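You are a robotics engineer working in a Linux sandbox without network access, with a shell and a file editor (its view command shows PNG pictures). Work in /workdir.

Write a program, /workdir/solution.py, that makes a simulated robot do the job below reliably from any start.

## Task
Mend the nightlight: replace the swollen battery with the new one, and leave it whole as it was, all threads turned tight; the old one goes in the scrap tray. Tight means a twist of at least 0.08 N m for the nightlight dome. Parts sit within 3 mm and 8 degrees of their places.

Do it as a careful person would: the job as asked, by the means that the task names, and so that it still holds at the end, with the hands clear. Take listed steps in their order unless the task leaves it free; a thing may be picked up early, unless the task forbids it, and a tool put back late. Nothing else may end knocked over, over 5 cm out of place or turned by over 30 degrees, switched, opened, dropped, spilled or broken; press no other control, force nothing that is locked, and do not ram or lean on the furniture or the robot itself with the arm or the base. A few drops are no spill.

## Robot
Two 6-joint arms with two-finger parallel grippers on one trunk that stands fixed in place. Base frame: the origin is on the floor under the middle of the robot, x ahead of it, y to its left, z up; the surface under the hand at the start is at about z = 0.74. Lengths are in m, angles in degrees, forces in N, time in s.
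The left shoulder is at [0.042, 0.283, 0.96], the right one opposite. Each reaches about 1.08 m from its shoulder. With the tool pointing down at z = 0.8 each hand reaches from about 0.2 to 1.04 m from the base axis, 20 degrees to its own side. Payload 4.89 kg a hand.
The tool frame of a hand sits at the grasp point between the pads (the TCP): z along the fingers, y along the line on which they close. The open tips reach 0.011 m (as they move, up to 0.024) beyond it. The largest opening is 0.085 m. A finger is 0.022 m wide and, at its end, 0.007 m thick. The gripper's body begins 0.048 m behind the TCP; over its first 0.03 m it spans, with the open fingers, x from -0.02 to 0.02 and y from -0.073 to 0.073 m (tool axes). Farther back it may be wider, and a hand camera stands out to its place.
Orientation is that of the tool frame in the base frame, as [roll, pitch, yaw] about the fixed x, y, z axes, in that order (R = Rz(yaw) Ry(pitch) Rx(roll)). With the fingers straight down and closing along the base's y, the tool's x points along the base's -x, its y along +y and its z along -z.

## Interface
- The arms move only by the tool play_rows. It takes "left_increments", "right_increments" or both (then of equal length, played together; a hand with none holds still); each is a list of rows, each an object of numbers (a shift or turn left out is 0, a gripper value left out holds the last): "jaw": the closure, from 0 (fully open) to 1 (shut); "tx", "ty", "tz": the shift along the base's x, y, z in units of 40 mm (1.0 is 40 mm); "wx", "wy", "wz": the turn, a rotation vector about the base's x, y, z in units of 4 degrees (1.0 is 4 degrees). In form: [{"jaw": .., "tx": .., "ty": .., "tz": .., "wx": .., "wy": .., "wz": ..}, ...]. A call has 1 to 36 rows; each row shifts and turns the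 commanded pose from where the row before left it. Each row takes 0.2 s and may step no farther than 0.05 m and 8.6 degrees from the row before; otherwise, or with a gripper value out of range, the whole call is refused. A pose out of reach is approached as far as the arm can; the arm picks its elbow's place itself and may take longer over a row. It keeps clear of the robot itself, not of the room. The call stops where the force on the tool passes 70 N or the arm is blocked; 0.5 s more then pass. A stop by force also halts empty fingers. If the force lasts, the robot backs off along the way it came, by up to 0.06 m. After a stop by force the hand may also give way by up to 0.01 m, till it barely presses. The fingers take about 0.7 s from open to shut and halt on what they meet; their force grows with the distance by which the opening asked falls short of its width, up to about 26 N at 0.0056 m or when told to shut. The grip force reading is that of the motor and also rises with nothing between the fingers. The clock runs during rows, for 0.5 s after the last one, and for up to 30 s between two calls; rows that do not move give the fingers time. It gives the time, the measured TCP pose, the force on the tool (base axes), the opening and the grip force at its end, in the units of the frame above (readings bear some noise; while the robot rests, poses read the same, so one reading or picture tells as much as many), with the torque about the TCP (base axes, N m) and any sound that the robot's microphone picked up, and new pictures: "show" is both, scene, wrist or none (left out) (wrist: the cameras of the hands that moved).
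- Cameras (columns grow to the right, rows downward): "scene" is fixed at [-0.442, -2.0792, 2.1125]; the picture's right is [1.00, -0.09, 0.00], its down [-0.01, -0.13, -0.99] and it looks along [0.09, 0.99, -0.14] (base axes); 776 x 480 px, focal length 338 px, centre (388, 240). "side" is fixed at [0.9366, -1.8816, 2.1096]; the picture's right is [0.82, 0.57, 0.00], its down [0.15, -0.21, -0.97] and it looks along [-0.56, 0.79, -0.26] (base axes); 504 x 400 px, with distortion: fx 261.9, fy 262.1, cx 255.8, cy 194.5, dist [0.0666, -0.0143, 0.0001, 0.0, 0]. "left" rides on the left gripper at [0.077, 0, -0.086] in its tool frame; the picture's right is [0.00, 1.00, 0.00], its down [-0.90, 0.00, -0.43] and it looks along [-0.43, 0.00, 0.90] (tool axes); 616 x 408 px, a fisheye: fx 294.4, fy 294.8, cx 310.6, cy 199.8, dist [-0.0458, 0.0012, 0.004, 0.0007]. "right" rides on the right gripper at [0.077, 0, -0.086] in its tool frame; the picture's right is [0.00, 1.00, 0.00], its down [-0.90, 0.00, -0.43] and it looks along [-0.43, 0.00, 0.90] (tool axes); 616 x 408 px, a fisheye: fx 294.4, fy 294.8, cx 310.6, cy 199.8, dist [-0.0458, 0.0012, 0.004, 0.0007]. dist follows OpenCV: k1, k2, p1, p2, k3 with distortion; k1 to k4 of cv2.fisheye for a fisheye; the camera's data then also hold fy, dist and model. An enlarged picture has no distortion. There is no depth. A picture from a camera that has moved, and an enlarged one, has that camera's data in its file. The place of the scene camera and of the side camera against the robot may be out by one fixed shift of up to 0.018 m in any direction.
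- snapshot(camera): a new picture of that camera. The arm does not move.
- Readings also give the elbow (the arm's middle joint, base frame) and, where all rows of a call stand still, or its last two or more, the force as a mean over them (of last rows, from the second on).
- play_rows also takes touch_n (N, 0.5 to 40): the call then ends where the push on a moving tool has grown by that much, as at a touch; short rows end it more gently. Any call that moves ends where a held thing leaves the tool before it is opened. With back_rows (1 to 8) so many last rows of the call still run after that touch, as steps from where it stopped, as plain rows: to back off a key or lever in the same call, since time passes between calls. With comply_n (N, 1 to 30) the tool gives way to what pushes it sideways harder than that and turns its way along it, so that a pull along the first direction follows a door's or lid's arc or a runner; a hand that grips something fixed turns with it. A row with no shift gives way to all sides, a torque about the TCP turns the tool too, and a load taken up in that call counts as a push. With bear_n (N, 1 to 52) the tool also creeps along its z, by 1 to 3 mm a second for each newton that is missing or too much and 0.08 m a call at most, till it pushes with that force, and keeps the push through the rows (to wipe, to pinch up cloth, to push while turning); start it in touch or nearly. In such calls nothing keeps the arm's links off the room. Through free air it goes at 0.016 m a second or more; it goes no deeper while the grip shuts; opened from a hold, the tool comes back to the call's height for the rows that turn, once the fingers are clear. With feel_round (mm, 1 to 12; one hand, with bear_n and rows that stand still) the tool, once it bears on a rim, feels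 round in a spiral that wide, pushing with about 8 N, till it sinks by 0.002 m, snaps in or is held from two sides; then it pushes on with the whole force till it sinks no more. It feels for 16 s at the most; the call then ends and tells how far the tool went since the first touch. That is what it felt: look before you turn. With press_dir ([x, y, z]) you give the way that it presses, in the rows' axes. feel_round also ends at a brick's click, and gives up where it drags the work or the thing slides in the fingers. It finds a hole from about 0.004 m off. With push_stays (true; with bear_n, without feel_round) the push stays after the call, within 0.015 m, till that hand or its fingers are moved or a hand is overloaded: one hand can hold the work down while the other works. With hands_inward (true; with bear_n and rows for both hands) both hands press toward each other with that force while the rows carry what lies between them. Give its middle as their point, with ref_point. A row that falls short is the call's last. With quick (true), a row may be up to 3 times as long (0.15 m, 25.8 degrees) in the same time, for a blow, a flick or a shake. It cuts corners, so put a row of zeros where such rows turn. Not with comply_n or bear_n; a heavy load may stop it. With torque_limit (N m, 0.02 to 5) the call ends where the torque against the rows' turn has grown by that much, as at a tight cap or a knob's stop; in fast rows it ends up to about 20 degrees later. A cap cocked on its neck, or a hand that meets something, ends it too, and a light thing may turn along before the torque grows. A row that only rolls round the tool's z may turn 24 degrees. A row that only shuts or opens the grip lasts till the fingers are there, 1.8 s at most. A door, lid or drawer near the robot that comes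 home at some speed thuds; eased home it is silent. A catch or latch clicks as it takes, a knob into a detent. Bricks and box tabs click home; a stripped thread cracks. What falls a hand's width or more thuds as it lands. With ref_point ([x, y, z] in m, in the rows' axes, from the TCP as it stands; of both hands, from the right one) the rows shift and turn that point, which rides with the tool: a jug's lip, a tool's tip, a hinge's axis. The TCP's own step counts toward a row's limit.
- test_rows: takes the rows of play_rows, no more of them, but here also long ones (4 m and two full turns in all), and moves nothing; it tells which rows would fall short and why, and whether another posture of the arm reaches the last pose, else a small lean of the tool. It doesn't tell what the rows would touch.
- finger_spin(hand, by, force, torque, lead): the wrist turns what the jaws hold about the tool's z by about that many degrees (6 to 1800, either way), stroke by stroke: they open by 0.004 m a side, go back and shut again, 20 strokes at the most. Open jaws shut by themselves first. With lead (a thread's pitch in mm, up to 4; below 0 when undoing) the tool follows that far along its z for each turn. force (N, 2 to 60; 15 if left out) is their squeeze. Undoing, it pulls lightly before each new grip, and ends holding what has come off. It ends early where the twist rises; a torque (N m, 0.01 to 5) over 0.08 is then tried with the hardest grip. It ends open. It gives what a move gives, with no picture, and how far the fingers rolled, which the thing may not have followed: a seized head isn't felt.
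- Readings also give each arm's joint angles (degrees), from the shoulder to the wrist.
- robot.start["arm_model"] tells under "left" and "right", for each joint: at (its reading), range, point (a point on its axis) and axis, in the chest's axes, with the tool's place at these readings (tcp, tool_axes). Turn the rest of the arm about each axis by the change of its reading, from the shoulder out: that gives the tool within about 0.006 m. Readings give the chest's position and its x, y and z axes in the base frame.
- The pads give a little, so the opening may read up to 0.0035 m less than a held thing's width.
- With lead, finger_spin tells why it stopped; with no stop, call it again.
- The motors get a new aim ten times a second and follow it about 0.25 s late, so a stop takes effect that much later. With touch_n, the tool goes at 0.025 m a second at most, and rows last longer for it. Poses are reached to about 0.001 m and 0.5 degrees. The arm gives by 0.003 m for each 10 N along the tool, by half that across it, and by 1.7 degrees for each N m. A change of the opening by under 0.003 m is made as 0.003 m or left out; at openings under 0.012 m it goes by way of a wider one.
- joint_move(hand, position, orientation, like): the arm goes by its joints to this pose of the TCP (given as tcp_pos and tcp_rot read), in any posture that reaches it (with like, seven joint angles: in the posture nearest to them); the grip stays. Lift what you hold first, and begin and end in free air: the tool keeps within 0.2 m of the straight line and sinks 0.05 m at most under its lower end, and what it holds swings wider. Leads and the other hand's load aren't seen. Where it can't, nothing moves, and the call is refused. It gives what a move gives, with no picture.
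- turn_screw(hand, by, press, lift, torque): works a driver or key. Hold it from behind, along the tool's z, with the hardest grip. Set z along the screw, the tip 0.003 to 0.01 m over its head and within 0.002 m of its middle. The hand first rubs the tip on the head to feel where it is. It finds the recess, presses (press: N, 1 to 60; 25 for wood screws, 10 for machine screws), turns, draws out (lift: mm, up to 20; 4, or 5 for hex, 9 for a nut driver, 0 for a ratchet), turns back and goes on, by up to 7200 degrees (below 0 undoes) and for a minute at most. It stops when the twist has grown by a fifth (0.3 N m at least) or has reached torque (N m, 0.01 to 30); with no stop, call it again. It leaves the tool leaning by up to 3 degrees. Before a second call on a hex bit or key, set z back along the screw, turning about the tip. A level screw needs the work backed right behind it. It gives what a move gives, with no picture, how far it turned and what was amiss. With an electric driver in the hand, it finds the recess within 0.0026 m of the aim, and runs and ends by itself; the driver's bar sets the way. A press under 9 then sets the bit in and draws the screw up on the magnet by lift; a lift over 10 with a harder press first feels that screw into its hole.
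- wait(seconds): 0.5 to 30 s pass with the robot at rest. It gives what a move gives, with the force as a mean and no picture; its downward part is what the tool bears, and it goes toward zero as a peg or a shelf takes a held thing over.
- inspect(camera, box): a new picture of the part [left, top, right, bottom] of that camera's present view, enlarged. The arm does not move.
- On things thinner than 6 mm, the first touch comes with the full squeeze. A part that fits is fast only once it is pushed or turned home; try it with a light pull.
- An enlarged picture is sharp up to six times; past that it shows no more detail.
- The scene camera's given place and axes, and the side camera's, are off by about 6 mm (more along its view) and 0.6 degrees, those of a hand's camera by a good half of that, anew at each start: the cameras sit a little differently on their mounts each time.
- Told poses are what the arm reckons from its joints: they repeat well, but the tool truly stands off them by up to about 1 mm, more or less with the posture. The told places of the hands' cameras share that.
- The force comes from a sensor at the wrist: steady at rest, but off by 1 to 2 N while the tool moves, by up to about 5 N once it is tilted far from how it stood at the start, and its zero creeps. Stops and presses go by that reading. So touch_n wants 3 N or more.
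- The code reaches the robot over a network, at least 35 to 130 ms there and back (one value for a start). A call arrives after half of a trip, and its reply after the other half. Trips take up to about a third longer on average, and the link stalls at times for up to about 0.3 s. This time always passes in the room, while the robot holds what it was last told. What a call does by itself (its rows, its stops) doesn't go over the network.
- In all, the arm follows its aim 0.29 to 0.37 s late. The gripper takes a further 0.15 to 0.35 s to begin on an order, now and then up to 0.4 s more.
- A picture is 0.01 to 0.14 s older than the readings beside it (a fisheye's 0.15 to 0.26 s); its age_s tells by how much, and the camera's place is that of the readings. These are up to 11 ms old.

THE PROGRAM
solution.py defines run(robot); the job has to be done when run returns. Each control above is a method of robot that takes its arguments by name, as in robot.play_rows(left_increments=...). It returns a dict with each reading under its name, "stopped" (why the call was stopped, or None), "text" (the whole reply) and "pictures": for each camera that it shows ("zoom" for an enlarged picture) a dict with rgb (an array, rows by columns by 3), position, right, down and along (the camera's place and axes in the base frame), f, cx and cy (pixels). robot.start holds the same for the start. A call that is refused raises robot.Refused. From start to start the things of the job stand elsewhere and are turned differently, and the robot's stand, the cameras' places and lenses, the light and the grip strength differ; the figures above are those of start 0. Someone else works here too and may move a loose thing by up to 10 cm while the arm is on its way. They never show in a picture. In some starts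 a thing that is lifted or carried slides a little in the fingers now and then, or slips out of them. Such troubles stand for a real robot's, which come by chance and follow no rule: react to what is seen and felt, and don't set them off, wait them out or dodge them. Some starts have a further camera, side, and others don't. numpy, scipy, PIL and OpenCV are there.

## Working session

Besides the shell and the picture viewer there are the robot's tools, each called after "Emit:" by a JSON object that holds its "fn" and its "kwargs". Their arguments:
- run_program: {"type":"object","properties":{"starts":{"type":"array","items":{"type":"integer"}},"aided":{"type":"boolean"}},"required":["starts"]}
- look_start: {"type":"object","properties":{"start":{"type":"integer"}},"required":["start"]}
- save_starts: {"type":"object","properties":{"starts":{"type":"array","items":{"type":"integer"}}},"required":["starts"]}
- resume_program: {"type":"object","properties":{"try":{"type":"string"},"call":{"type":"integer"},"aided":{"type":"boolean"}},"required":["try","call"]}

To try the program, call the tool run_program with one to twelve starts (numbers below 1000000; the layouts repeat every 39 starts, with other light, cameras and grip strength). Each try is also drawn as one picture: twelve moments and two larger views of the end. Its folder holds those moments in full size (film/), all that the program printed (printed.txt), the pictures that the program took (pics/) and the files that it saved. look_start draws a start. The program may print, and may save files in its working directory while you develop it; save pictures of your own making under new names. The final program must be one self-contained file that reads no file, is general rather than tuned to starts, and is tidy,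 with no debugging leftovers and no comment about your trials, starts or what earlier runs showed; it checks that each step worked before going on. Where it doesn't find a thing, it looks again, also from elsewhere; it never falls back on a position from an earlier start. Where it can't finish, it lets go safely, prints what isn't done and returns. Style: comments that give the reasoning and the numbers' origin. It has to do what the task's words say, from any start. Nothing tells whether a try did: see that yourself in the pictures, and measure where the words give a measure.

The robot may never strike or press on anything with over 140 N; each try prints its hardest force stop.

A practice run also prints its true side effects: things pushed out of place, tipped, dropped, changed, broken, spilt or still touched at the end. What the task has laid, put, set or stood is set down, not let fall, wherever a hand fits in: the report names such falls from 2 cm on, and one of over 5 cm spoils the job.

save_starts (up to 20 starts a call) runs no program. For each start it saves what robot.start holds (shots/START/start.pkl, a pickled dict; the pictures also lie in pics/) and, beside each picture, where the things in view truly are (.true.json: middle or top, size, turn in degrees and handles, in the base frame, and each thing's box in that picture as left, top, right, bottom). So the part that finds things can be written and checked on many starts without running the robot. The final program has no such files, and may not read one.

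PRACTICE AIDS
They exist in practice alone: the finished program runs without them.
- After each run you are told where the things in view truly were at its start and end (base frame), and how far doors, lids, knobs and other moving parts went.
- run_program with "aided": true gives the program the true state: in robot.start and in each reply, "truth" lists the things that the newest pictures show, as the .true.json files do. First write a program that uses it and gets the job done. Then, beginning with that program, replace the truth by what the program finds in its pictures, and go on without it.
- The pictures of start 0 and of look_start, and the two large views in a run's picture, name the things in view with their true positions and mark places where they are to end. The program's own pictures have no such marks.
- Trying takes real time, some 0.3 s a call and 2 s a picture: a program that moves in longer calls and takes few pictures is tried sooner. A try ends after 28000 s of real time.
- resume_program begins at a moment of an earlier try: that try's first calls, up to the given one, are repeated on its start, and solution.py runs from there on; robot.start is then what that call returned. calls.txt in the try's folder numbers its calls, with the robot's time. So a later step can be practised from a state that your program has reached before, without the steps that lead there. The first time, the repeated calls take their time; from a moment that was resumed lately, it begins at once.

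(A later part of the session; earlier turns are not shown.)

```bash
            if self.on_lamp(place):
                self.places[name] = pose @ self.base.inverse() @ place
        self.base = pose

    def slide_lamp(self, pose):
        self.left.go(pose.place(HOLD_AT), pose.yaw, step=0.008)
        self.move_lamp_to(pose)
        self.check_hold()

    def check_hold(self):
        self.left.play([{}])
        if abs(self.left.gap - BLOCK_WIDTH) > 0.003:
            raise GiveUp('the lamp has left the left hand')

    # --- handling parts

    def grip_pose(self, hand, part, pose):
        """Place, yaw and tilt of the hand for gripping a part that stands at `pose`."""
        crowd = [] if self.on_lamp(pose) else [tall.at for tall, _ in self.tall_things(hand)]
        if self.holding and crowd:
            crowd += [self.base.place([-back, 0, 0]) for back in (0.1, 0.16, 0.22)]     # the left hand

        def merit(turn):
            # The camera and the two fingers' links want 0.1 from the middle of anything tall.
            rim = Pose(pose.at, yaw=pose.yaw + turn).place([(-0.077, 0, 0), (0, 0.04, 0), (0, -0.04, 0)])
            room = min([0.1] + [apart(rim, at).min() for at in crowd])
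            return hand.wrist_yaw(pose.yaw + turn, pose.at)[1] < 165, round(room, 2)

        yaw = hand.wrist_yaw(pose.yaw + max(part.turns, key=merit), pose.at)[0]
        # The hand follows a lean about the fingers' axis; a lean across it the fingers right themselves.
        tilt = -np.degrees(np.arcsin(pose.axes[:, 2] @ about_z(yaw)[:, 0]))
        return pose.place([0, 0, part.grip]), yaw, tilt

    def find_part(self, hand, part):
        def viewpoint(pose):
            at, yaw, _ = self.grip_pose(hand, part, pose)
            return at + HOVER * UP, yaw

        hand.set_gap(part.opening)
        self.places[part.name] = self.find(hand, part, self.places[part.name], viewpoint)
        return self.places[part.name]

    def take(self, hand, part):
        """Find a part, grip it and draw it free."""
        for _ in range(5):
            pose = self.find_part(hand, part)
            at, yaw, tilt = self.grip_pose(hand, part, pose)
            hand.go(at - HOVER * tool_axes(yaw, tilt)[:, 2], yaw, tilt, settle=True)
            # It may have been moved since the picture: then the fingers touch it early or shut on nothing.
            arrived = hand.feel(at) or np.linalg.norm(hand.pose.at - at) < 0.003
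            if arrived and hand.shut_on(part.width):
                if part is DOME and self.on_lamp(pose):
                    self.unscrew(hand, pose)
                    return
                hand.part, hand.held = part, hand.pose.inverse() @ self.between_fingers(hand, pose)
                # The catches let go at 4 N (board) and 8 N (battery); nothing is pulled much harder.
                if not hand.feel_to_height(hand.aim.at[2] + 0.016, force=20, step=0.003):
                    raise GiveUp(f'the {part.name} does not come free')
                return
            hand.set_gap(part.opening)
            hand.go_to_height(at[2] + HOVER)
        raise GiveUp(f'the fingers get no grip on the {part.name}')

    @staticmethod
    def between_fingers(hand, pose):
        """Where a part stands once the fingers have shut on it: midway between them and square to them."""
        across = hand.pose.axes[:, 1]
        roll = np.cross(pose.axes[:, 2], -hand.pose.axes[:, 2]) @ hand.pose.axes[:, 0]
        return pose.nudged(np.r_[(hand.pose.at - pose.at) @ across * across, np.degrees(roll) * hand.pose.axes[:, 0]])

    def unscrew(self, hand, pose):
        """Undo the gripped dome until a light pull lifts it."""
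        yaw, loose = hand.yaw, self.seat_of(DOME).at[2] + PITCH + DOME.grip
        free = pose.at[2] > self.seat_of(DOME).at[2] + 0.75 * PITCH
        for _ in range(4):
            if not free and 'still held' not in hand.spin(-720):
                hand.set_gap(DOME.opening)
                hand.feel_to_height(loose)
                if not hand.shut_on(DOME.width):
                    break
            hand.part = DOME
            hand.held = hand.pose.inverse() @ Pose(hand.pose.at - DOME.grip * UP, yaw=hand.yaw)
            if hand.feel_to_height(loose + 0.025, force=8, step=0.003):
                hand.go(yaw=yaw)
                return
            hand.part, free = None, False
        raise GiveUp('the dome does not come off')

    def set_down(self, hand, target):
        part = hand.part
        self.carry(hand, target)
        z = self.hand_pose(hand, target)[0][2]
        # The part may have slid down in the fingers, so all the way is felt for, the last of it slowly.
        if hand.feel_to_height(z + 0.01) and hand.feel_to_height(z - 0.006, force=3, step=0.002):
            raise GiveUp(f'there is nothing under the {part.name}')
        if hand.pose.at[2] > z + 0.012:
            raise GiveUp(f'the place for the {part.name} is not clear')
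        hand.release(part.opening)
        self.places[part.name] = target
        hand.go_to_height(z + HOVER)

    def lower_into_lamp(self, hand, target):
        """Set the held part into its seat, measuring first how it now lies in the fingers."""
        part = hand.part
        for _ in range(3):
            self.carry(hand, target)
            seen = self.sight(hand, part, hand.pose @ hand.held, reach=0.012, span=min(part.span, 24))
            if seen:
                hand.held = hand.pose.inverse() @ seen
            at, yaw, tilt = self.hand_pose(hand, target)
            hand.go([*at[:2], hand.aim.at[2]], yaw, tilt, step=0.01, settle=True)
            # A part that misses comes to rest on the pins, the spindle or the cradle's rim, 6 to 9 mm high.
            if hand.feel_to_height(at[2] + 0.013):
                hand.feel_to_height(at[2] - 0.003, force=3, step=0.002)
            if 0.003 < hand.pose.at[2] - at[2] < 0.012:
                hand.bear(8, feel_round=4)
            if -0.0025 < hand.pose.at[2] - at[2] <= 0.003:
                return
        raise GiveUp(f'the {part.name} does not go into its place')

    def snap_in(self, hand, target):
        """Push the held part home.  If no click is heard, the fingers may have slid: press it from above."""
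        part = hand.part
        hand.bear(SNAP_FORCE)
        hand.release(part.opening)
        if not hand.snapped:
            gap, height = PRESS[part.name]
            hand.go_to_height(target.at[2] + height + 0.012)
            hand.set_gap(gap)
            hand.feel_to_height(target.at[2] + height - 0.004, step=0.002)
            hand.bear(SNAP_FORCE + 7)

    def is_seated(self, hand, part):
        """Look at a part that has just been fitted."""
        seat = self.seat_of(part)
        self.places[part.name] = seat
        hand.set_gap(part.opening)
        hand.go_to_height(seat.at[2] + part.grip + HOVER)
        pose = self.find_part(hand, part)
        yaw_off = abs(wrap(pose.yaw - seat.yaw)) if part.span > 15 else 0
        # The task allows 3 mm and 8 degrees; a part that rides on something is 4 mm high or more.
        return apart(pose.at, seat.at) < 0.003 and abs(pose.at[2] - seat.at[2]) < 0.0025 and max(pose.lean, yaw_off) < 6

    def with_retries(self, hand, part, attempt):
        """Repeat `attempt` until it tells of success, picking the part up anew wherever it has fallen."""
        for _ in range(5):
            try:
                if attempt():
                    return
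            except Dropped:
                under = (hand.pose @ hand.held)
                over_lamp = apart(under.at, self.base.at) < 0.02
                self.places[part.name] = Pose([*under.at[:2], self.seat_of(part).at[2] + 0.003 if over_lamp else TABLE],
                                              yaw=under.yaw)
        raise GiveUp(f'the {part.name} would not stay in the fingers or in its place')

    # --- the steps

    def survey(self):
        views = []
        for hand, y in ((self.left, 0.22), (self.right, -0.22)):
            hand.calibrate()
        for shift in (0, 0.1, -0.1):
            for hand, y in ((self.left, 0.22), (self.right, -0.22)):
                hand.go([0.68 - abs(shift) / 2, y + np.sign(y) * max(shift * np.sign(y), 0) + (shift if shift * y < 0 else 0) * 0.6, 1.14], 0, 6, settle=True)
                views.append(hand.look())
            found = []
            # The mat's things lie within reach of the hands: the spares to the left, the scrap to the right.
            for thing, y, z in ((LAMP, 0.04, TABLE), (NEW, 0.28, TABLE + TRAY_FLOOR), (TRAY, -0.28, TABLE)):
                tries = [locate(view, thing, Pose([0.78, y, z]), 0.27, thing.span) for view in views[-2:]]
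                found.append(max(tries, key=lambda t: t[1] - 9 * (abs(t[0].at[2] - z) > 0.01)))
            if all(fit >= thing.fit for (_, fit), thing in zip(found, (LAMP, NEW, TRAY))):
                break
        else:
            raise GiveUp('the lamp, the new battery and the scrap tray are not all to be seen')
        lamp, new, tray = (pose for pose, _ in found)
        self.base, self.tray = Pose([*lamp.at[:2], TABLE], yaw=lamp.yaw), Pose([*tray.at[:2], TABLE], yaw=tray.yaw)
        self.places = {part.name: self.seat_of(part) for part in (DOME, LENS, BOARD, OLD)}
        self.places[NEW.name] = Pose([*new.at[:2], TABLE + TRAY_FLOOR], yaw=new.yaw)
        floor = Floor(views, self.base)
        self.work = floor.work_place(self.base)
        self.spots = floor.parking(self.work, self.tray)

    def fetch_lamp(self):
        self.stand_by(self.right)
        self.hold_lamp(LAMP)
        self.home = self.base
        self.slide_lamp(self.work)

    def park(self, part):
        def attempt():
            self.take(self.right, part)
            self.set_down(self.right, self.spots[part.name])
            return True

        self.with_retries(self.right, part, attempt)
        self.check_hold()

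    def scrap_old_battery(self):
        hand = self.right

        def attempt():
            self.take(hand, OLD)
            yaw = (hand.pose @ hand.held).yaw
            self.carry(hand, Pose(self.tray.at, yaw=yaw))
            self.tray = self.find(hand, TRAY, self.tray, lambda p: (p.at + 0.1 * UP - 0.0 * UP, hand.yaw))
            self.set_down(hand, Pose([*self.tray.at[:2], TABLE + TRAY_FLOOR], yaw=yaw))
            pose = self.find_part(hand, OLD)
            self.tray = self.sight(hand, TRAY, self.tray) or self.tray
            return apart(pose.at, self.tray.at) < 0.025     # so it lies within the rim all round

        self.with_retries(hand, OLD, attempt)
        self.stand_by(hand)

    def fit_new_battery(self):
        hand = self.left
        self.let_go_of_lamp()

        def viewpoint(base):    # 5 cm past the lamp, so that the battery doesn't hide it
            at, yaw, _ = self.hand_pose(hand, base.raised(BASE.top + 0.02))
            return at + 0.05 * about_z(yaw)[:, 0], yaw

        def attempt():
            self.take(hand, NEW)
            self.carry(hand, self.seat_of(NEW))
            self.move_lamp_to(self.find(hand, BASE, self.base, viewpoint))
            hand.snapped = False
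            self.lower_into_lamp(hand, self.seat_of(NEW))
            self.snap_in(hand, self.seat_of(NEW))
            hand.set_gap(NEW.opening)
            hand.go_to_height(self.seat_of(NEW).at[2] + NEW.grip + HOVER, settle=True)
            self.move_lamp_to(self.sight(hand, BASE, self.base) or self.base)   # the loose lamp gives a little
            return self.is_seated(hand, NEW)

        self.with_retries(hand, NEW, attempt)
        self.hold_lamp(BASE)
        self.slide_lamp(self.work)

    def measure_lamp(self):
        """The lamp's pose by the right camera, whose errors then cancel against those of the parts it holds."""
        self.right.set_gap(FULL_GAP)
        self.move_lamp_to(self.find(self.right, BASE, self.base, lambda p: (p.at + (BASE.top + 0.06) * UP, p.yaw)))

    def fit_board(self):
        hand = self.right

        def attempt():
            self.take(hand, BOARD)
            hand.snapped = False
            self.lower_into_lamp(hand, self.seat_of(BOARD))
            self.snap_in(hand, self.seat_of(BOARD))
            return self.is_seated(hand, BOARD)

        self.measure_lamp()
        self.with_retries(hand, BOARD, attempt)
        self.move_lamp_to(self.places[BOARD.name])  # its spindle is what the lens has to meet

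    def fit_lens(self):
        hand = self.right

        def attempt():
            self.take(hand, LENS)
            self.lower_into_lamp(hand, self.seat_of(LENS))
            hand.release(LENS.opening)
            return self.is_seated(hand, LENS)

        self.with_retries(hand, LENS, attempt)

    def fit_dome(self):
        hand = self.right

        def attempt():
            self.take(hand, DOME)
            self.lower_into_lamp(hand, self.seat_of(DOME).raised(PITCH))
            self.check_hold()
            hand.part = None
            # A dome that is cocked also stops the wrist, but then it stands high.
            tight = 'rose to the torque' in hand.spin(720, torque=TIGHT)
            return self.is_seated(hand, DOME) and tight

        self.with_retries(hand, DOME, attempt)
        self.stand_by(hand)

    def return_lamp(self):
        self.slide_lamp(self.home)
        self.let_go_of_lamp()
        pose = self.find(self.left, LAMP, self.home, lambda p: (p.place([-0.12, 0, 0.16]), p.yaw, 25))
        self.stand_by(self.left)
        if apart(pose.at, self.home.at) > 0.03:
            raise GiveUp('the lamp does not stand where it stood')

    def let_go_safely(self):
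        """Set down what is held, over its own spot if that can be reached, and lift both hands clear."""
        for hand in (self.right, self.left):
            try:
                if hand is self.left and self.holding:
                    self.let_go_of_lamp()
                elif hand.part:
                    self.set_down(hand, self.spots.get(hand.part.name, self.places[hand.part.name]))
            except (GiveUp, Dropped, hand.robot.Refused):
                pass
            try:
                if hand.part:
                    hand.feel_to_height(TABLE + hand.part.grip)
                hand.release(min(hand.gap + 0.02, FULL_GAP))
                hand.go_to_height(max(hand.aim.at[2], TABLE + LAMP.top + 0.05))
            except (GiveUp, Dropped, hand.robot.Refused):
                hand.release(FULL_GAP)


def run(robot):
    job = Job(robot)
    steps = [('find the things', job.survey),
             ('take hold of the lamp', job.fetch_lamp),
             ('take off the dome', lambda: job.park(DOME)),
             ('take off the lens', lambda: job.park(LENS)),
             ('take off the light board', lambda: job.park(BOARD)),
             ('lay the swollen battery in the scrap tray', job.scrap_old_battery),
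             ('put in the new battery', job.fit_new_battery),
             ('put back the light board', job.fit_board),
             ('put back the lens', job.fit_lens),
             ('screw the dome on tight', job.fit_dome),
             ('slide the lamp back', job.return_lamp)]
    for done, (_, step) in enumerate(steps):
        try:
            step()
        except (GiveUp, robot.Refused) as trouble:
            job.let_go_safely()
            print(f'Stopped: {trouble}. Not done: ' + '; '.join(name for name, _ in steps[done:]) + '.')
            return
    print('The nightlight is mended.')
EOF
python3 -c "import main"; wc -l main.py
```

```text
 t 87.5 right p [0.6806, -0.2498, 0.8609] r [-179.7, 0.2, -179.9] F [0.1, -0.4, -0.4] T [0.08, -0.01, 0.01] gap 0.0317 gf 25.6 stop stopped in row 13 (right hand): the force on the tool changed by as much as was asked; the commanded pose now lies on the row's line, as far along as the tool got
 t 114.3 right p [0.8099, -0.19, 0.7609] r [-179.9, 0.3, -90.3] F [0.2, 0.1, 1.0] T [-0.01, 0.04, 0.03] gap 0.0536 gf 25.2 stop stopped in row 7 (right hand): the force on the tool changed by as much as was asked; the commanded pose now lies on the row's line, as far along as the tool got
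1010 main.py
```

```bash
cd /workdir && wc -l main.py && sed -n 1,520p main.py
```

```text
1010 main.py
"""Mend the nightlight: swap its swollen battery for the new one and close it up again.

The left hand holds the loose lamp by the block on its base and slides it to where both arms reach it.
The right hand unscrews the dome, lifts off lens and light board, and lays the old battery in the scrap
tray.  The left hand snaps in the new battery, the right hand builds the lamp up again and turns the
dome tight, and the lamp is slid back.  Every thing is found by fitting its outline to a hand camera's
picture.  Lengths are in m, angles in degrees, forces in N.
"""
from collections import namedtuple

import cv2
import numpy as np
from scipy.spatial.transform import Rotation

TABLE = 0.74        # height of the work surface, from the robot's description
FULL_GAP = 0.0853   # what the open fingers read
UP = np.array([0.0, 0.0, 1.0])
# The upright axes that the arms swing about, from the arm model.  With the tool pointing down a hand
# gets 0.92 from its axis at table height, and 0.86 at the height to which the dome is lifted.
SWING_AXIS = {'left': np.array([0.06, 0.42]), 'right': np.array([0.06, -0.42])}


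class GiveUp(Exception):
    """A step could not be done."""


class Dropped(Exception):
    """The held part has left the fingers."""


# ---------------------------------------------------------------------------------------- geometry

def about_z(yaw):
    return Rotation.from_euler('z', yaw, degrees=True).as_matrix()


def wrap(angle):
    return (angle + 180) % 360 - 180


def apart(a, b):
    """Distance on the table, for single points or arrays of them."""
    return np.linalg.norm(np.asarray(a)[..., :2] - np.asarray(b)[..., :2], axis=-1)


def off_line(points, start, end):
    """Distance on the table from the straight stretch between start and end."""
    way = end[:2] - start[:2]
    share = np.clip((points - start[:2]) @ way / max(way @ way, 1e-9), 0, 1)
    return apart(points, start[:2] + share[..., None] * way)


def turn_between(old, new):
    """The rotation vector, in base axes, that takes one set of axes to another."""
    return Rotation.from_matrix(new @ old.T).as_rotvec(degrees=True)


def tool_axes(yaw, tilt):
    """Fingers down, the camera on the side away from `yaw`, the tips swung toward `yaw` by `tilt`."""
    return Rotation.from_euler('ZY', [yaw, -tilt], degrees=True).as_matrix() @ np.diag([-1.0, 1.0, -1.0])


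def yaw_and_tilt(axes):
    yaw = np.degrees(np.arctan2(-axes[0, 1], axes[1, 1]))
    return yaw, np.degrees(np.arcsin(np.clip(axes[:, 2] @ about_z(yaw)[:, 0], -1, 1)))


class Pose:
    """A place and a set of axes.  A thing's own origin is the middle of its underside."""

    def __init__(self, at, axes=None, yaw=0.0):
        self.at = np.array(at, float)
        self.axes = about_z(yaw) if axes is None else axes

    def __matmul__(self, other):
        return Pose(self.place(other.at), self.axes @ other.axes)

    def inverse(self):
        return Pose(-self.at @ self.axes, self.axes.T)

    def place(self, points):
        return np.asarray(points) @ self.axes.T + self.at

    def nudged(self, step):
        """Shifted by step[:3] and turned by step[3:], both in base axes."""
        return Pose(self.at + step[:3], Rotation.from_rotvec(step[3:], degrees=True).as_matrix() @ self.axes)

    def raised(self, height):
        return Pose(self.at + height * UP, self.axes)

    @property
    def yaw(self):
        a = self.axes
        return np.degrees(np.arctan2(a[1, 0] - a[0, 1], a[0, 0] + a[1, 1]))

    @property
    def lean(self):
        return np.degrees(np.arccos(np.clip(self.axes[2, 2], -1, 1)))


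# ------------------------------------------------------------------------- what the things look like

# A patch is a convex piece of a thing.  Its outline shows as a step in `hue`, a mix of red, green and
# blue that is larger inside than outside.  Mixes that add up to zero ignore shadows.  `count` spots are
# spread round the outline, and `shown` leaves out those where it merges with the rest of the thing.
Patch = namedtuple('Patch', 'points hue count shown', defaults=[None])
DARK, WHITE, PALE = (-1 / 3, -1 / 3, -1 / 3), (0, 0, 1), (1, 0, 0)
RED, GREEN, BLUE, BRASS, LILAC = (1, -1, 0), (-1, 1, 0), (-1, 0, 1), (1, 0, -1), (-0.3, -0.7, 1)


def lathe(*profile, y=0.0, sides=48):
    """Points on the rings (radius, height) of a round body."""
    a = np.linspace(0, 2 * np.pi, sides, endpoint=False)
    return np.vstack([np.c_[r * np.cos(a), y + r * np.sin(a), np.full(sides, z)] for r, z in profile])


def box(xs, ys, zs):
    return np.array([(x, y, z) for x in xs for y in ys for z in zs], float)


def both(half):
    return -half, half


def rounded(half_x, half_y, radius, zs):
    """A box with rounded upright edges."""
    corner = lathe((radius, 0), sides=16)
    return np.vstack([corner + middle for middle in box(both(half_x - radius), both(half_y - radius), zs)])


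def pad_shape(side):
    """An open finger's pad in tool axes: 22 by 37 mm, its tip 11 mm past the TCP and rounded by 5 mm.
    Only the tip and the inner face stand out against the table."""
    tip = [(s * (0.006 + 0.005 * np.cos(a)), 0.006 + 0.005 * np.sin(a))
           for s in both(1) for a in np.linspace(0, np.pi / 2, 5)]
    points = [(x, side * (FULL_GAP / 2 + depth), z)
              for x, z in tip + [(0.011, -0.0263), (-0.011, -0.0263)] for depth in (0, 0.0064)]
    return Patch(np.array(points), DARK, 200, lambda x, y, z: (z > 0.003) | (abs(y) < FULL_GAP / 2 + 0.002))


def dome_shape(height):
    """The white knob, and the purple shell above the skirt."""
    a = np.radians(np.arange(0, 80, 10))
    shell = lathe((0.0511, 0.0363), *zip(0.0513 * np.cos(a), 0.0502 + 0.0492 * np.sin(a)))
    knob = lathe((0.0162, 0.099), (0.0162, 0.1168), (0.014, 0.119))
    return [Patch(points + height * UP, hue, count)
            for points, hue, count in ((knob, WHITE, 70), (lathe((0.014, 0.119)), WHITE, 40), (shell, DARK, 100))]


# All sizes were measured in pictures rectified to the height of each feature.  The lamp's own axes have
# the block toward -x and the red end of the cradle, and so of a battery, toward -y.
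PADS = [pad_shape(1), pad_shape(-1)]
BLOCK_SHAPE = [Patch(box((-0.0755, -0.05), both(0.0215), zs), WHITE, count, lambda x, y, z: x < -0.057)
               for zs, count in (((0.004, 0.029), 80), ((0.0295,), 50))]
BASE_SHAPE = [
    Patch(lathe((0.0496, 0.042), (0.0496, 0.0506)), DARK, 120),                                    # deck
    *[Patch(lathe((0.005, 0.066), (0.005, 0.076), y=y), WHITE, 24) for y in both(0.037)],          # posts
    *[Patch(lathe((0.0024, 0.076), (0.0024, 0.084), y=y), BRASS, 20) for y in both(0.037)],        # pins
    *[Patch(box(both(0.0197), (end * 0.015, end * 0.0275), (0.053, 0.0658)), hue, 40,              # cradle
            lambda x, y, z: abs(y) > 0.016) for end, hue in ((1, WHITE), (-1, RED))]]
BOARD_SHAPE = [
    Patch(lathe((0.044, 0.001), (0.044, 0.003)), GREEN, 120),
    *[Patch(box((0.0298, 0.0346), both(0.0024), (0.004,)) @ about_z(a).T, PALE, 12)                # LEDs
      for a in range(15, 360, 30)],
    *[Patch(lathe((0.003, 0.003), y=y), RED, 16) for y in both(0.037)]]                            # holes
FACETS = lathe((0.0273, 0.0083), (0.025, 0.0188), (0.0198, 0.026), (0.01, 0.0287), sides=12)
LENS_SHAPE = [Patch(np.vstack([lathe((0.0272, 0), (0.0272, 0.0083)), FACETS]), LILAC, 120),
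              Patch(FACETS, LILAC, 60)]
NEW_SHAPE = [
    Patch(box(both(0.0106), (-0.0106, 0.0184), (0.0185,)), PALE, 80),                              # label
    Patch(box(both(0.0166), (-0.0165, 0.0244), (0.001, 0.0176)), BLUE, 80),
    Patch(box(both(0.0166), (-0.0244, -0.0165), (0.001, 0.0176)), RED, 40)]
OLD_BODY = rounded(0.0168, 0.0205, 0.004, (0.002, 0.0168)) + [0, 0.004, 0]
OLD_SHAPE = [
    Patch(box(both(0.0106), (-0.0106, 0.0184), (0.0185,)), PALE, 60),                              # label
    Patch(OLD_BODY, (-1, 0.5, 0), 80),                                       # less red than wood or tray
    Patch(box(both(0.0166), (-0.0244, -0.0165), (0.001, 0.0176)), RED, 60)]
TRAY_SHAPE = [Patch(rounded(0.055, 0.06, 0.01, (0.003, 0.013)), RED, 160)]

# fit: the share of the outline that must lie on edges to count as found.  span: its yaw repeats beyond
# this many degrees either way.  radius and top bound it.
Thing = namedtuple('Thing', 'name shape fit span radius top')
LAMP = Thing('nightlight', dome_shape(0.042) + BLOCK_SHAPE, 0.38, 180, 0.054, 0.161)
BASE = Thing('lamp base', BASE_SHAPE, 0.42, 180, 0.054, 0.085)
TRAY = Thing('scrap tray', TRAY_SHAPE, 0.45, 90, 0.08, 0.013)

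# width: what the shut fingers read on it; opening leaves them 11 mm or more a side.  grip: the TCP's
# height over its underside, so that the tips end 2 to 4 mm above what it stands on or has below the
# grip.  turns: the hand's yaws against its own that give this grip, the usual one first.  seat: the
# height of its underside in the lamp.
Part = namedtuple('Part', Thing._fields + ('width', 'opening', 'grip', 'turns', 'seat'))
ROUND = (0, 30, -30, 60, -60, 90)
DOME = Part('dome', dome_shape(0), 0.38, 0, 0.054, 0.119, 0.032, 0.060, 0.1235, ROUND, 0.042)
LENS = Part('lens', LENS_SHAPE, 0.38, 15, 0.028, 0.032, 0.054, 0.078, 0.0212, ROUND, 0.095)
BOARD = Part('light board', BOARD_SHAPE, 0.5, 90, 0.044, 0.028, 0.024, 0.048, 0.028, ROUND, 0.076)
OLD = Part('swollen battery', OLD_SHAPE, 0.38, 180, 0.03, 0.018, 0.034, 0.056, 0.0275, (90, -90), 0.053)
NEW = Part('new battery', NEW_SHAPE, 0.5, 180, 0.03, 0.018, 0.034, 0.056, 0.0275, (-90, 90), 0.053)

TRAY_FLOOR = 0.004      # of both trays, over the table
PITCH = 0.004           # the dome's thread is one turn long, so a loose dome stands this much higher
TIGHT = 0.2             # N m: 2.5 times what the task asks, and under a third of what the thread bears
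SNAP_FORCE = 25         # battery and board click home at 16 to 19 N
# For pressing a part home from above: the fingers' opening, and the TCP's height over its underside when
# the tips (24 mm ahead of it) meet the battery's top, or the board on either side of its motor.
PRESS = {NEW.name: (0.0, 0.043), BOARD.name: (0.030, 0.027)}


# -------------------------------------------------------------------------------------------- seeing

class View:
    """A picture and the camera that took it."""

    def __init__(self, picture, mount_error):
        self.camera = picture
        self.origin = np.array(picture['position']) + mount_error
        self.axes = np.array([picture['right'], picture['down'], picture['along']])
        self.rgb = cv2.GaussianBlur(np.float32(picture['rgb']), (0, 0), 0.8)    # evens out the grain

    def flat(self, points):
        seen = (points - self.origin) @ self.axes.T
        return seen[..., :2] / np.maximum(seen[..., 2:], 1e-3)

    def pixels(self, points):
        camera, flat = self.camera, self.flat(points)
        if camera.get('model') == 'fisheye':
            r = np.linalg.norm(flat, axis=-1, keepdims=True) + 1e-9
            angle = np.arctan(r)
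            flat = flat / r * angle * np.polyval([*camera['dist'][::-1], 1], angle ** 2)
        return flat * [camera['f'], camera.get('fy', camera['f'])] + [camera['cx'], camera['cy']]

    def scale(self, point):
        """Pixels to the metre at that point."""
        return self.camera['f'] / np.linalg.norm(point - self.origin)

    def colours(self, pixels):
        """Colours at a table of pixels; NaN outside the picture."""
        return cv2.remap(self.rgb, np.float32(pixels), None, cv2.INTER_LINEAR,
                         borderMode=cv2.BORDER_CONSTANT, borderValue=(np.nan,) * 3)


def outline(view, shape, pose):
    """Spots on a shape's outline as this view sees it, their outward normals in the picture, and hues."""
    spots, ahead, hues = [], [], []
    for patch in shape:
        flat = np.float32(view.flat(pose.place(patch.points)))
        hull = cv2.convexHull(flat, returnPoints=False)[:, 0]
        hull = np.r_[hull, hull[0]]
        run = np.r_[0, np.cumsum(np.linalg.norm(np.diff(flat[hull], axis=0), axis=1))]
        where = (np.arange(patch.count) + 0.5) / patch.count * run[-1]
        here, there = (np.transpose([np.interp(w, run, c) for c in patch.points[hull].T])
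                       for w in (where, where + run[-1] / 500))
        keep = patch.shown(*here.T) if patch.shown else np.ones(patch.count, bool)
        spots.append(here[keep])
        ahead.append(there[keep])
        hues += [patch.hue] * keep.sum()
    spots = np.vstack(spots)
    along = view.pixels(pose.place(np.vstack(ahead))) - view.pixels(pose.place(spots))
    along /= np.linalg.norm(along, axis=1, keepdims=True) + 1e-12
    return spots, np.c_[along[:, 1], -along[:, 0]], np.float32(hues)


def contrast(inner, outer, hues):
    """The step in hue against the local brightness; the 12 grey levels damp the grain of dark places."""
    return np.nan_to_num(((inner - outer) * hues).sum(-1) / ((inner + outer).mean(-1) / 2 + 12))


def scan(view, shape, pose, reach, grain, turns=(0,), rises=(0,), every=1):
    """The best of a grid of poses round `pose`, judged by the contrast across the outline."""
    line = np.arange(-int(reach / grain), int(reach / grain) + 1) * grain
    shifts = box(line, line, rises)
    shifts = shifts[apart(shifts, (0, 0)) <= reach + 1e-6]
    best_score, best = -np.inf, pose
    for turn in turns:
        turned = pose.nudged([0, 0, 0, 0, 0, turn])
        spots, normals, hues = (a[::every] for a in outline(view, shape, turned))
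        across = normals * 0.8 * grain * view.scale(pose.at)
        pixels = view.pixels(turned.place(spots) + shifts[:, None])
        # tanh lets a whole faint outline outvote a few glaring edges.
        score = np.tanh(contrast(view.colours(pixels - across), view.colours(pixels + across), hues) / 0.3).mean(1)
        if score.max() > best_score:
            best_score, best = score.max(), Pose(turned.at + shifts[score.argmax()], turned.axes)
    return best


def nearest_edges(view, pixels, normals, hues, window):
    """For each pixel the offset of the steepest fall in hue along its normal, and a weight (0: none)."""
    offsets = np.arange(-int(2 * window) - 4, int(2 * window) + 5) / 2
    colours = view.colours(pixels[:, None] + normals[:, None] * offsets[:, None])
    fall = np.nan_to_num(((colours[:, :-6] - colours[:, 6:]) * hues[:, None]).sum(-1))     # over 3 pixels
    rows, peak = np.arange(len(fall)), fall.argmax(1)
    k = np.clip(peak, 1, fall.shape[1] - 2)
    before, top, after = fall[rows, k - 1], fall[rows, k], fall[rows, k + 1]
    offset = offsets[k + 3] + (before - after) / np.minimum(before - 2 * top + after, -1e-6) / 4
    strength = contrast(colours[rows, k], colours[rows, k + 6], hues)
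    found = (k == peak) & (strength > 0.08)     # wood grain and noise stay under that
    return offset * found, np.minimum(strength / 0.24, 1) * found


def refine(view, shape, pose, prior, spread):
    """Least squares of the outline on the picture's edges, in a narrowing window.  `spread` is how far
    each of the six freedoms may stray from `prior`.  Gives the pose and the share that lies on edges."""
    spread = np.array(spread)
    free, scale = np.flatnonzero(spread), view.scale(pose.at)
    for window in (0.003, 0.002, 0.0015, 0.001, 0.0007, 0.0007):
        window = max(2.0, window * scale)
        spots, normals, hues = outline(view, shape, pose)
        pixels = view.pixels(pose.place(spots))
        offset, weight = nearest_edges(view, pixels, normals, hues, window)
        slopes = np.transpose([((view.pixels(pose.nudged(step / 100).place(spots)) - pixels) * normals).sum(1) * 100
                               for step in np.diag(spread)[free]])
        astray = np.r_[pose.at - prior.at, turn_between(prior.axes, pose.axes)][free] / spread[free]
        change = np.zeros(len(free))
        for soft in (window, window / 2, window / 4):   # edges of other things lose their say
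            say = weight / (1 + ((offset - slopes @ change) / soft) ** 2) ** 2
            change = np.linalg.solve(slopes.T @ (slopes * say[:, None]) + np.eye(len(free)),
                                     slopes.T @ (say * offset) - astray)
        pose = pose.nudged(change @ np.diag(spread)[free])
    return pose, np.mean((weight > 0) & (abs(offset - slopes @ change) < max(1.0, 0.0005 * scale)))


def locate(view, thing, guess, reach, span):
    """Find a thing within `reach` and `span` of a guess.  Gives its pose and how well that fits."""
    turns = np.arange(-(span // 3), span // 3 + 1) * 3
    pose = scan(view, thing.shape, guess, reach, max(0.003, reach / 60), turns[abs(turns) % 15 == 0], every=3)
    pose = scan(view, thing.shape, Pose(pose.at, guess.axes), 0.008, 0.0016, turns)
    loose, fit = refine(view, thing.shape, pose, pose, (0.01, 0.01, 0.005, 5, 5, 5))
    if abs(loose.at[2] - guess.at[2]) < 0.002 and np.linalg.norm(turn_between(guess.axes, loose.axes)[:2]) < 2:
        # It stands as high and as level as expected, and knowing so steadies the fit.
        level = guess.nudged([*(loose.at - guess.at)[:2], 0, 0, 0, wrap(loose.yaw - guess.yaw)])
        return refine(view, thing.shape, level, level, (0.01, 0.01, 0.0005, 0, 0, 5))
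    return loose, fit


class Floor:
    """The bare part of the table, as a map with 5 mm cells."""
    CELL = 0.005

    def __init__(self, views, lamp):
        self.cells = np.stack(np.meshgrid(np.arange(0.4, 1.1, self.CELL), np.arange(-0.75, 0.6, self.CELL),
                                          indexing='ij'), -1)
        bare = apart(self.cells, lamp.at) < 0.09    # the lamp with its block will be slid off this
        for view in views:      # tall things hide other cells from each camera, so one sighting will do
            rgb = np.nan_to_num(view.colours(view.pixels(np.insert(self.cells, 2, TABLE, axis=-1))))
            light = rgb.mean(-1) + 1
            # Against its brightness, the wood's red exceeds its blue by 0.45 and its green by 0.15.
            wood = (abs(rgb @ BRASS / light - 0.5) < 0.3) & (abs(rgb @ RED / light - 0.15) < 0.2)
            if wood.any():      # brown things on the floor lie in far deeper shade
                bare |= wood & (light > 0.55 * np.median(light[wood]))
        bare = cv2.medianBlur(np.uint8(bare), 3)
        self.room = cv2.distanceTransform(np.pad(bare, 1), cv2.DIST_L2, 5)[1:-1, 1:-1] * self.CELL

    def room_at(self, points):
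        """How far these points are from the table's edge and from what stands on it."""
        index = np.rint((points - self.cells[0, 0]) / self.CELL).astype(int)
        return self.room[tuple(np.clip(index[..., k], 0, self.room.shape[k] - 1) for k in (0, 1))]

    def work_place(self, lamp):
        """Where both hands reach the lamp, on a clear slide from where it stands."""
        cells = self.cells
        slide = np.min([self.room_at(cells + share * (lamp.at[:2] - cells)) for share in np.linspace(0, 1, 12)], 0)
        good = ((apart(cells, SWING_AXIS['right']) < 0.84) & (apart(cells, SWING_AXIS['left']) < 0.86)
                & (slide > BASE.radius + 0.006) & (self.room > 0.085))
        if not good.any():
            raise GiveUp('no room to work on the lamp')
        # Room round it catches a part that slips; a place to the left leaves the right side for parts.
        merit = np.where(good, np.minimum(self.room, 0.14) - 0.4 * abs(cells[..., 1] - 0.04), -np.inf)
        return Pose([*cells.reshape(-1, 2)[merit.argmax()], TABLE], yaw=WORK_YAW)

    def parking(self, work, tray):
        """Places for the three parts, as near the lamp and with as much room to spare as can be had."""
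        cells = self.cells
        from_holder = off_line(cells, work.at, work.place([-0.4, 0, 0]))
        for spare in np.arange(0.05, -0.001, -0.01):
            # 0.16 keeps the open hand (0.073 a side, its camera 0.1) off the lamp, the dome, the other hand.
            free = ((apart(cells, SWING_AXIS['right']) < 0.86 - spare) & (from_holder > 0.16 + spare)
                    & (cells[..., 1] < work.at[1]))
            spots = {}
            for part in (BOARD, LENS, DOME):
                good = free & (self.room > max(part.radius, 0.046) + 0.008 + spare / 3)
                for other in [*spots.values(), *[tray] * (part is DOME)]:
                    if part is DOME:    # it is tall, so it also stays off the ways to the others
                        good &= (apart(cells, other.at) > 0.16 + spare / 3) & (off_line(cells, work.at, other.at) > 0.135)
                    else:
                        good &= apart(cells, other.at) > 0.105 + spare / 3
                if not good.any():
                    break
                spots[part.name] = Pose([*cells[good][apart(cells[good], work.at).argmin()], TABLE], work.axes)
            else:
                return spots
        raise GiveUp('no room on the table for the parts')


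# -------------------------------------------------------------------------------------------- moving

WORK_YAW = -10          # the block points between the arms, a little toward the left one, which holds it
# The left hand's hold on the block, in the lamp's axes.  Tilted by 35 degrees the hand clears both the
# table and the dome.
HOLD_AT, HOLD_TILT, BLOCK_WIDTH = (-0.072, 0, 0.027), 35, 0.044
HOVER = 0.05            # from this far over its grip a part shows whole between the open fingers


class Hand:
    """One arm.  Rows are steps from the commanded pose, which the robot doesn't tell, so `aim` tracks it."""

    def __init__(self, robot, name):
        self.robot, self.name = robot, name
        self.part = None                # what it holds,
        self.held = None                # and that part's pose in tool axes
        self.mount_error = np.zeros(3)  # of the camera, in tool axes
        self.snapped = False
        self.read(robot.start)
        self.sync()

    def read(self, reply):
        key = self.name + '_'
        self.pose = Pose(reply[key + 'tcp_pos'], Rotation.from_euler('xyz', reply[key + 'tcp_rot'], degrees=True).as_matrix())
        self.gap, self.force = reply[key + 'finger_gap'], np.array(reply[key + 'wrist_force'])
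        self.joints, self.stopped = reply[key + 'joint angles'], reply['stopped'] or ''
        self.snapped |= 'snap' in (reply.get('heard') or '')

    def sync(self):
        """Take the measured pose as the commanded one, as the robot does after most stops."""
        self.aim = self.pose
        yaw, self.tilt = yaw_and_tilt(self.aim.axes)
        # The first and the last joint tell which of the equal yaws the wrist is wound to.
        wound = (self.joints[0] - self.joints[6]) * (1 if self.name == 'right' else -1)
        self.yaw = wound + wrap(yaw - wound)

    def play(self, rows, **options):
        self.read(self.robot.play_rows(**{self.name + '_increments': rows}, **options))
        if self.part and ('left the tool' in self.stopped or self.gap < self.part.width - 0.005):
            self.sync()
            self.part = None
            raise Dropped

    def wrist_yaw(self, yaw, at):
        """The equal of `yaw` that the wrist (175 degrees either way) has over `at`, and how far it is wound."""
        dx, dy = at[:2] - SWING_AXIS[self.name]
        heading = np.degrees(np.arctan2(dy, dx))
        return heading + wrap(yaw - heading), abs(wrap(yaw - heading))

    def move(self, at, yaw, tilt, step, extra_rows=(), **options):
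        """One straight move at `step` a row.  Tells whether it ran to its end."""
        start = self.aim
        # A row may turn 8.6 degrees; slow moves turn slowly too.
        count = int(np.ceil(max(np.linalg.norm(at - start.at) / step, 1,
                                np.hypot(yaw - self.yaw, tilt - self.tilt) / min(7, 400 * step))))
        axes, rows = start.axes, []
        for share in np.arange(1, count + 1) / count:
            last, axes = axes, tool_axes(self.yaw + share * (yaw - self.yaw), self.tilt + share * (tilt - self.tilt))
            row = np.r_[(at - start.at) / count / 0.04, turn_between(last, axes) / 4]
            rows.append(dict(zip(('tx', 'ty', 'tz', 'wx', 'wy', 'wz'), row.tolist())))
        rows += extra_rows
        for first in range(0, len(rows), 36):
            self.play(rows[first:first + 36], **options)
            if self.stopped:
                break
        if self.stopped or np.linalg.norm(self.pose.at - at) > 0.008:   # 0.008: more than any load here bends it
            self.sync()
            return False
        self.aim, self.yaw, self.tilt = Pose(at, axes), yaw, tilt
        return True

    def go(self, at=None, yaw=None, tilt=None, step=0.03, settle=False):
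        """A move through free air.  To settle is to come to rest, for a picture or a fine step."""
        at = self.aim.at if at is None else np.array(at, float)
        yaw, tilt = self.yaw if yaw is None else yaw, self.tilt if tilt is None else tilt
        for _ in range(3):
            if self.move(at, yaw, tilt, step, [{}] * 2 * settle):
                # The arm follows to 0.3 mm and 0.3 degrees; more means that the tracked aim has strayed.
                if not settle or (np.linalg.norm(self.pose.at - at) < 0.0006
                                  and np.linalg.norm(turn_between(self.aim.axes, self.pose.axes)) < 0.7):
                    return
                self.sync()
            elif 'force' in self.stopped:
                raise GiveUp(f'the {self.name} hand met something')
        if np.linalg.norm(self.pose.at - at) > 0.003:
            raise GiveUp(f'the {self.name} hand cannot reach {np.round(at, 2)}')

    def go_to_height(self, z, **options):
        self.go([*self.aim.at[:2], z], **options)

    def feel(self, at, force=4, step=0.005):
        """A move that ends at a touch.  Tells whether it arrived untouched."""
        return self.move(np.array(at, float), self.yaw, self.tilt, step, touch_n=force)

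    def feel_to_height(self, z, **options):
        return self.feel([*self.aim.at[:2], z], **options)

    def set_gap(self, gap):
        self.play([{'jaw': float(np.clip(1 - gap / FULL_GAP, 0, 1))}])

    def shut_on(self, width):
        """Shut the fingers; tells whether what they met is that wide."""
        self.set_gap(0)
        return abs(self.gap - width) < 0.003

    def release(self, gap):
        self.part = None
        self.set_gap(gap)

    def bear(self, force, **options):
        """Push along the fingers, then ease off: the aim has crept on by 0.5 mm for each newton."""
        self.play([{}] * 4, bear_n=force, **options)
        for _ in range(3):
            if self.force[2] < 3:
                break
            self.play([{'tz': float(self.force[2]) * 0.0005 / 0.04 / 2}] * 2)
        self.sync()

    def spin(self, by, **options):
        """Turn the dome by its knob.  Tells why that ended."""
        self.read(self.robot.finger_spin(hand=self.name, by=by, force=25, lead=float(np.sign(by)) * PITCH * 1000, **options))
        self.sync()
        return self.stopped

    def look(self, at=None, radius=0.0):
        """A picture: the whole view, or enlarged to take in `radius` round the point `at`."""
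        error = self.pose.axes @ self.mount_error
        if at is None:
```

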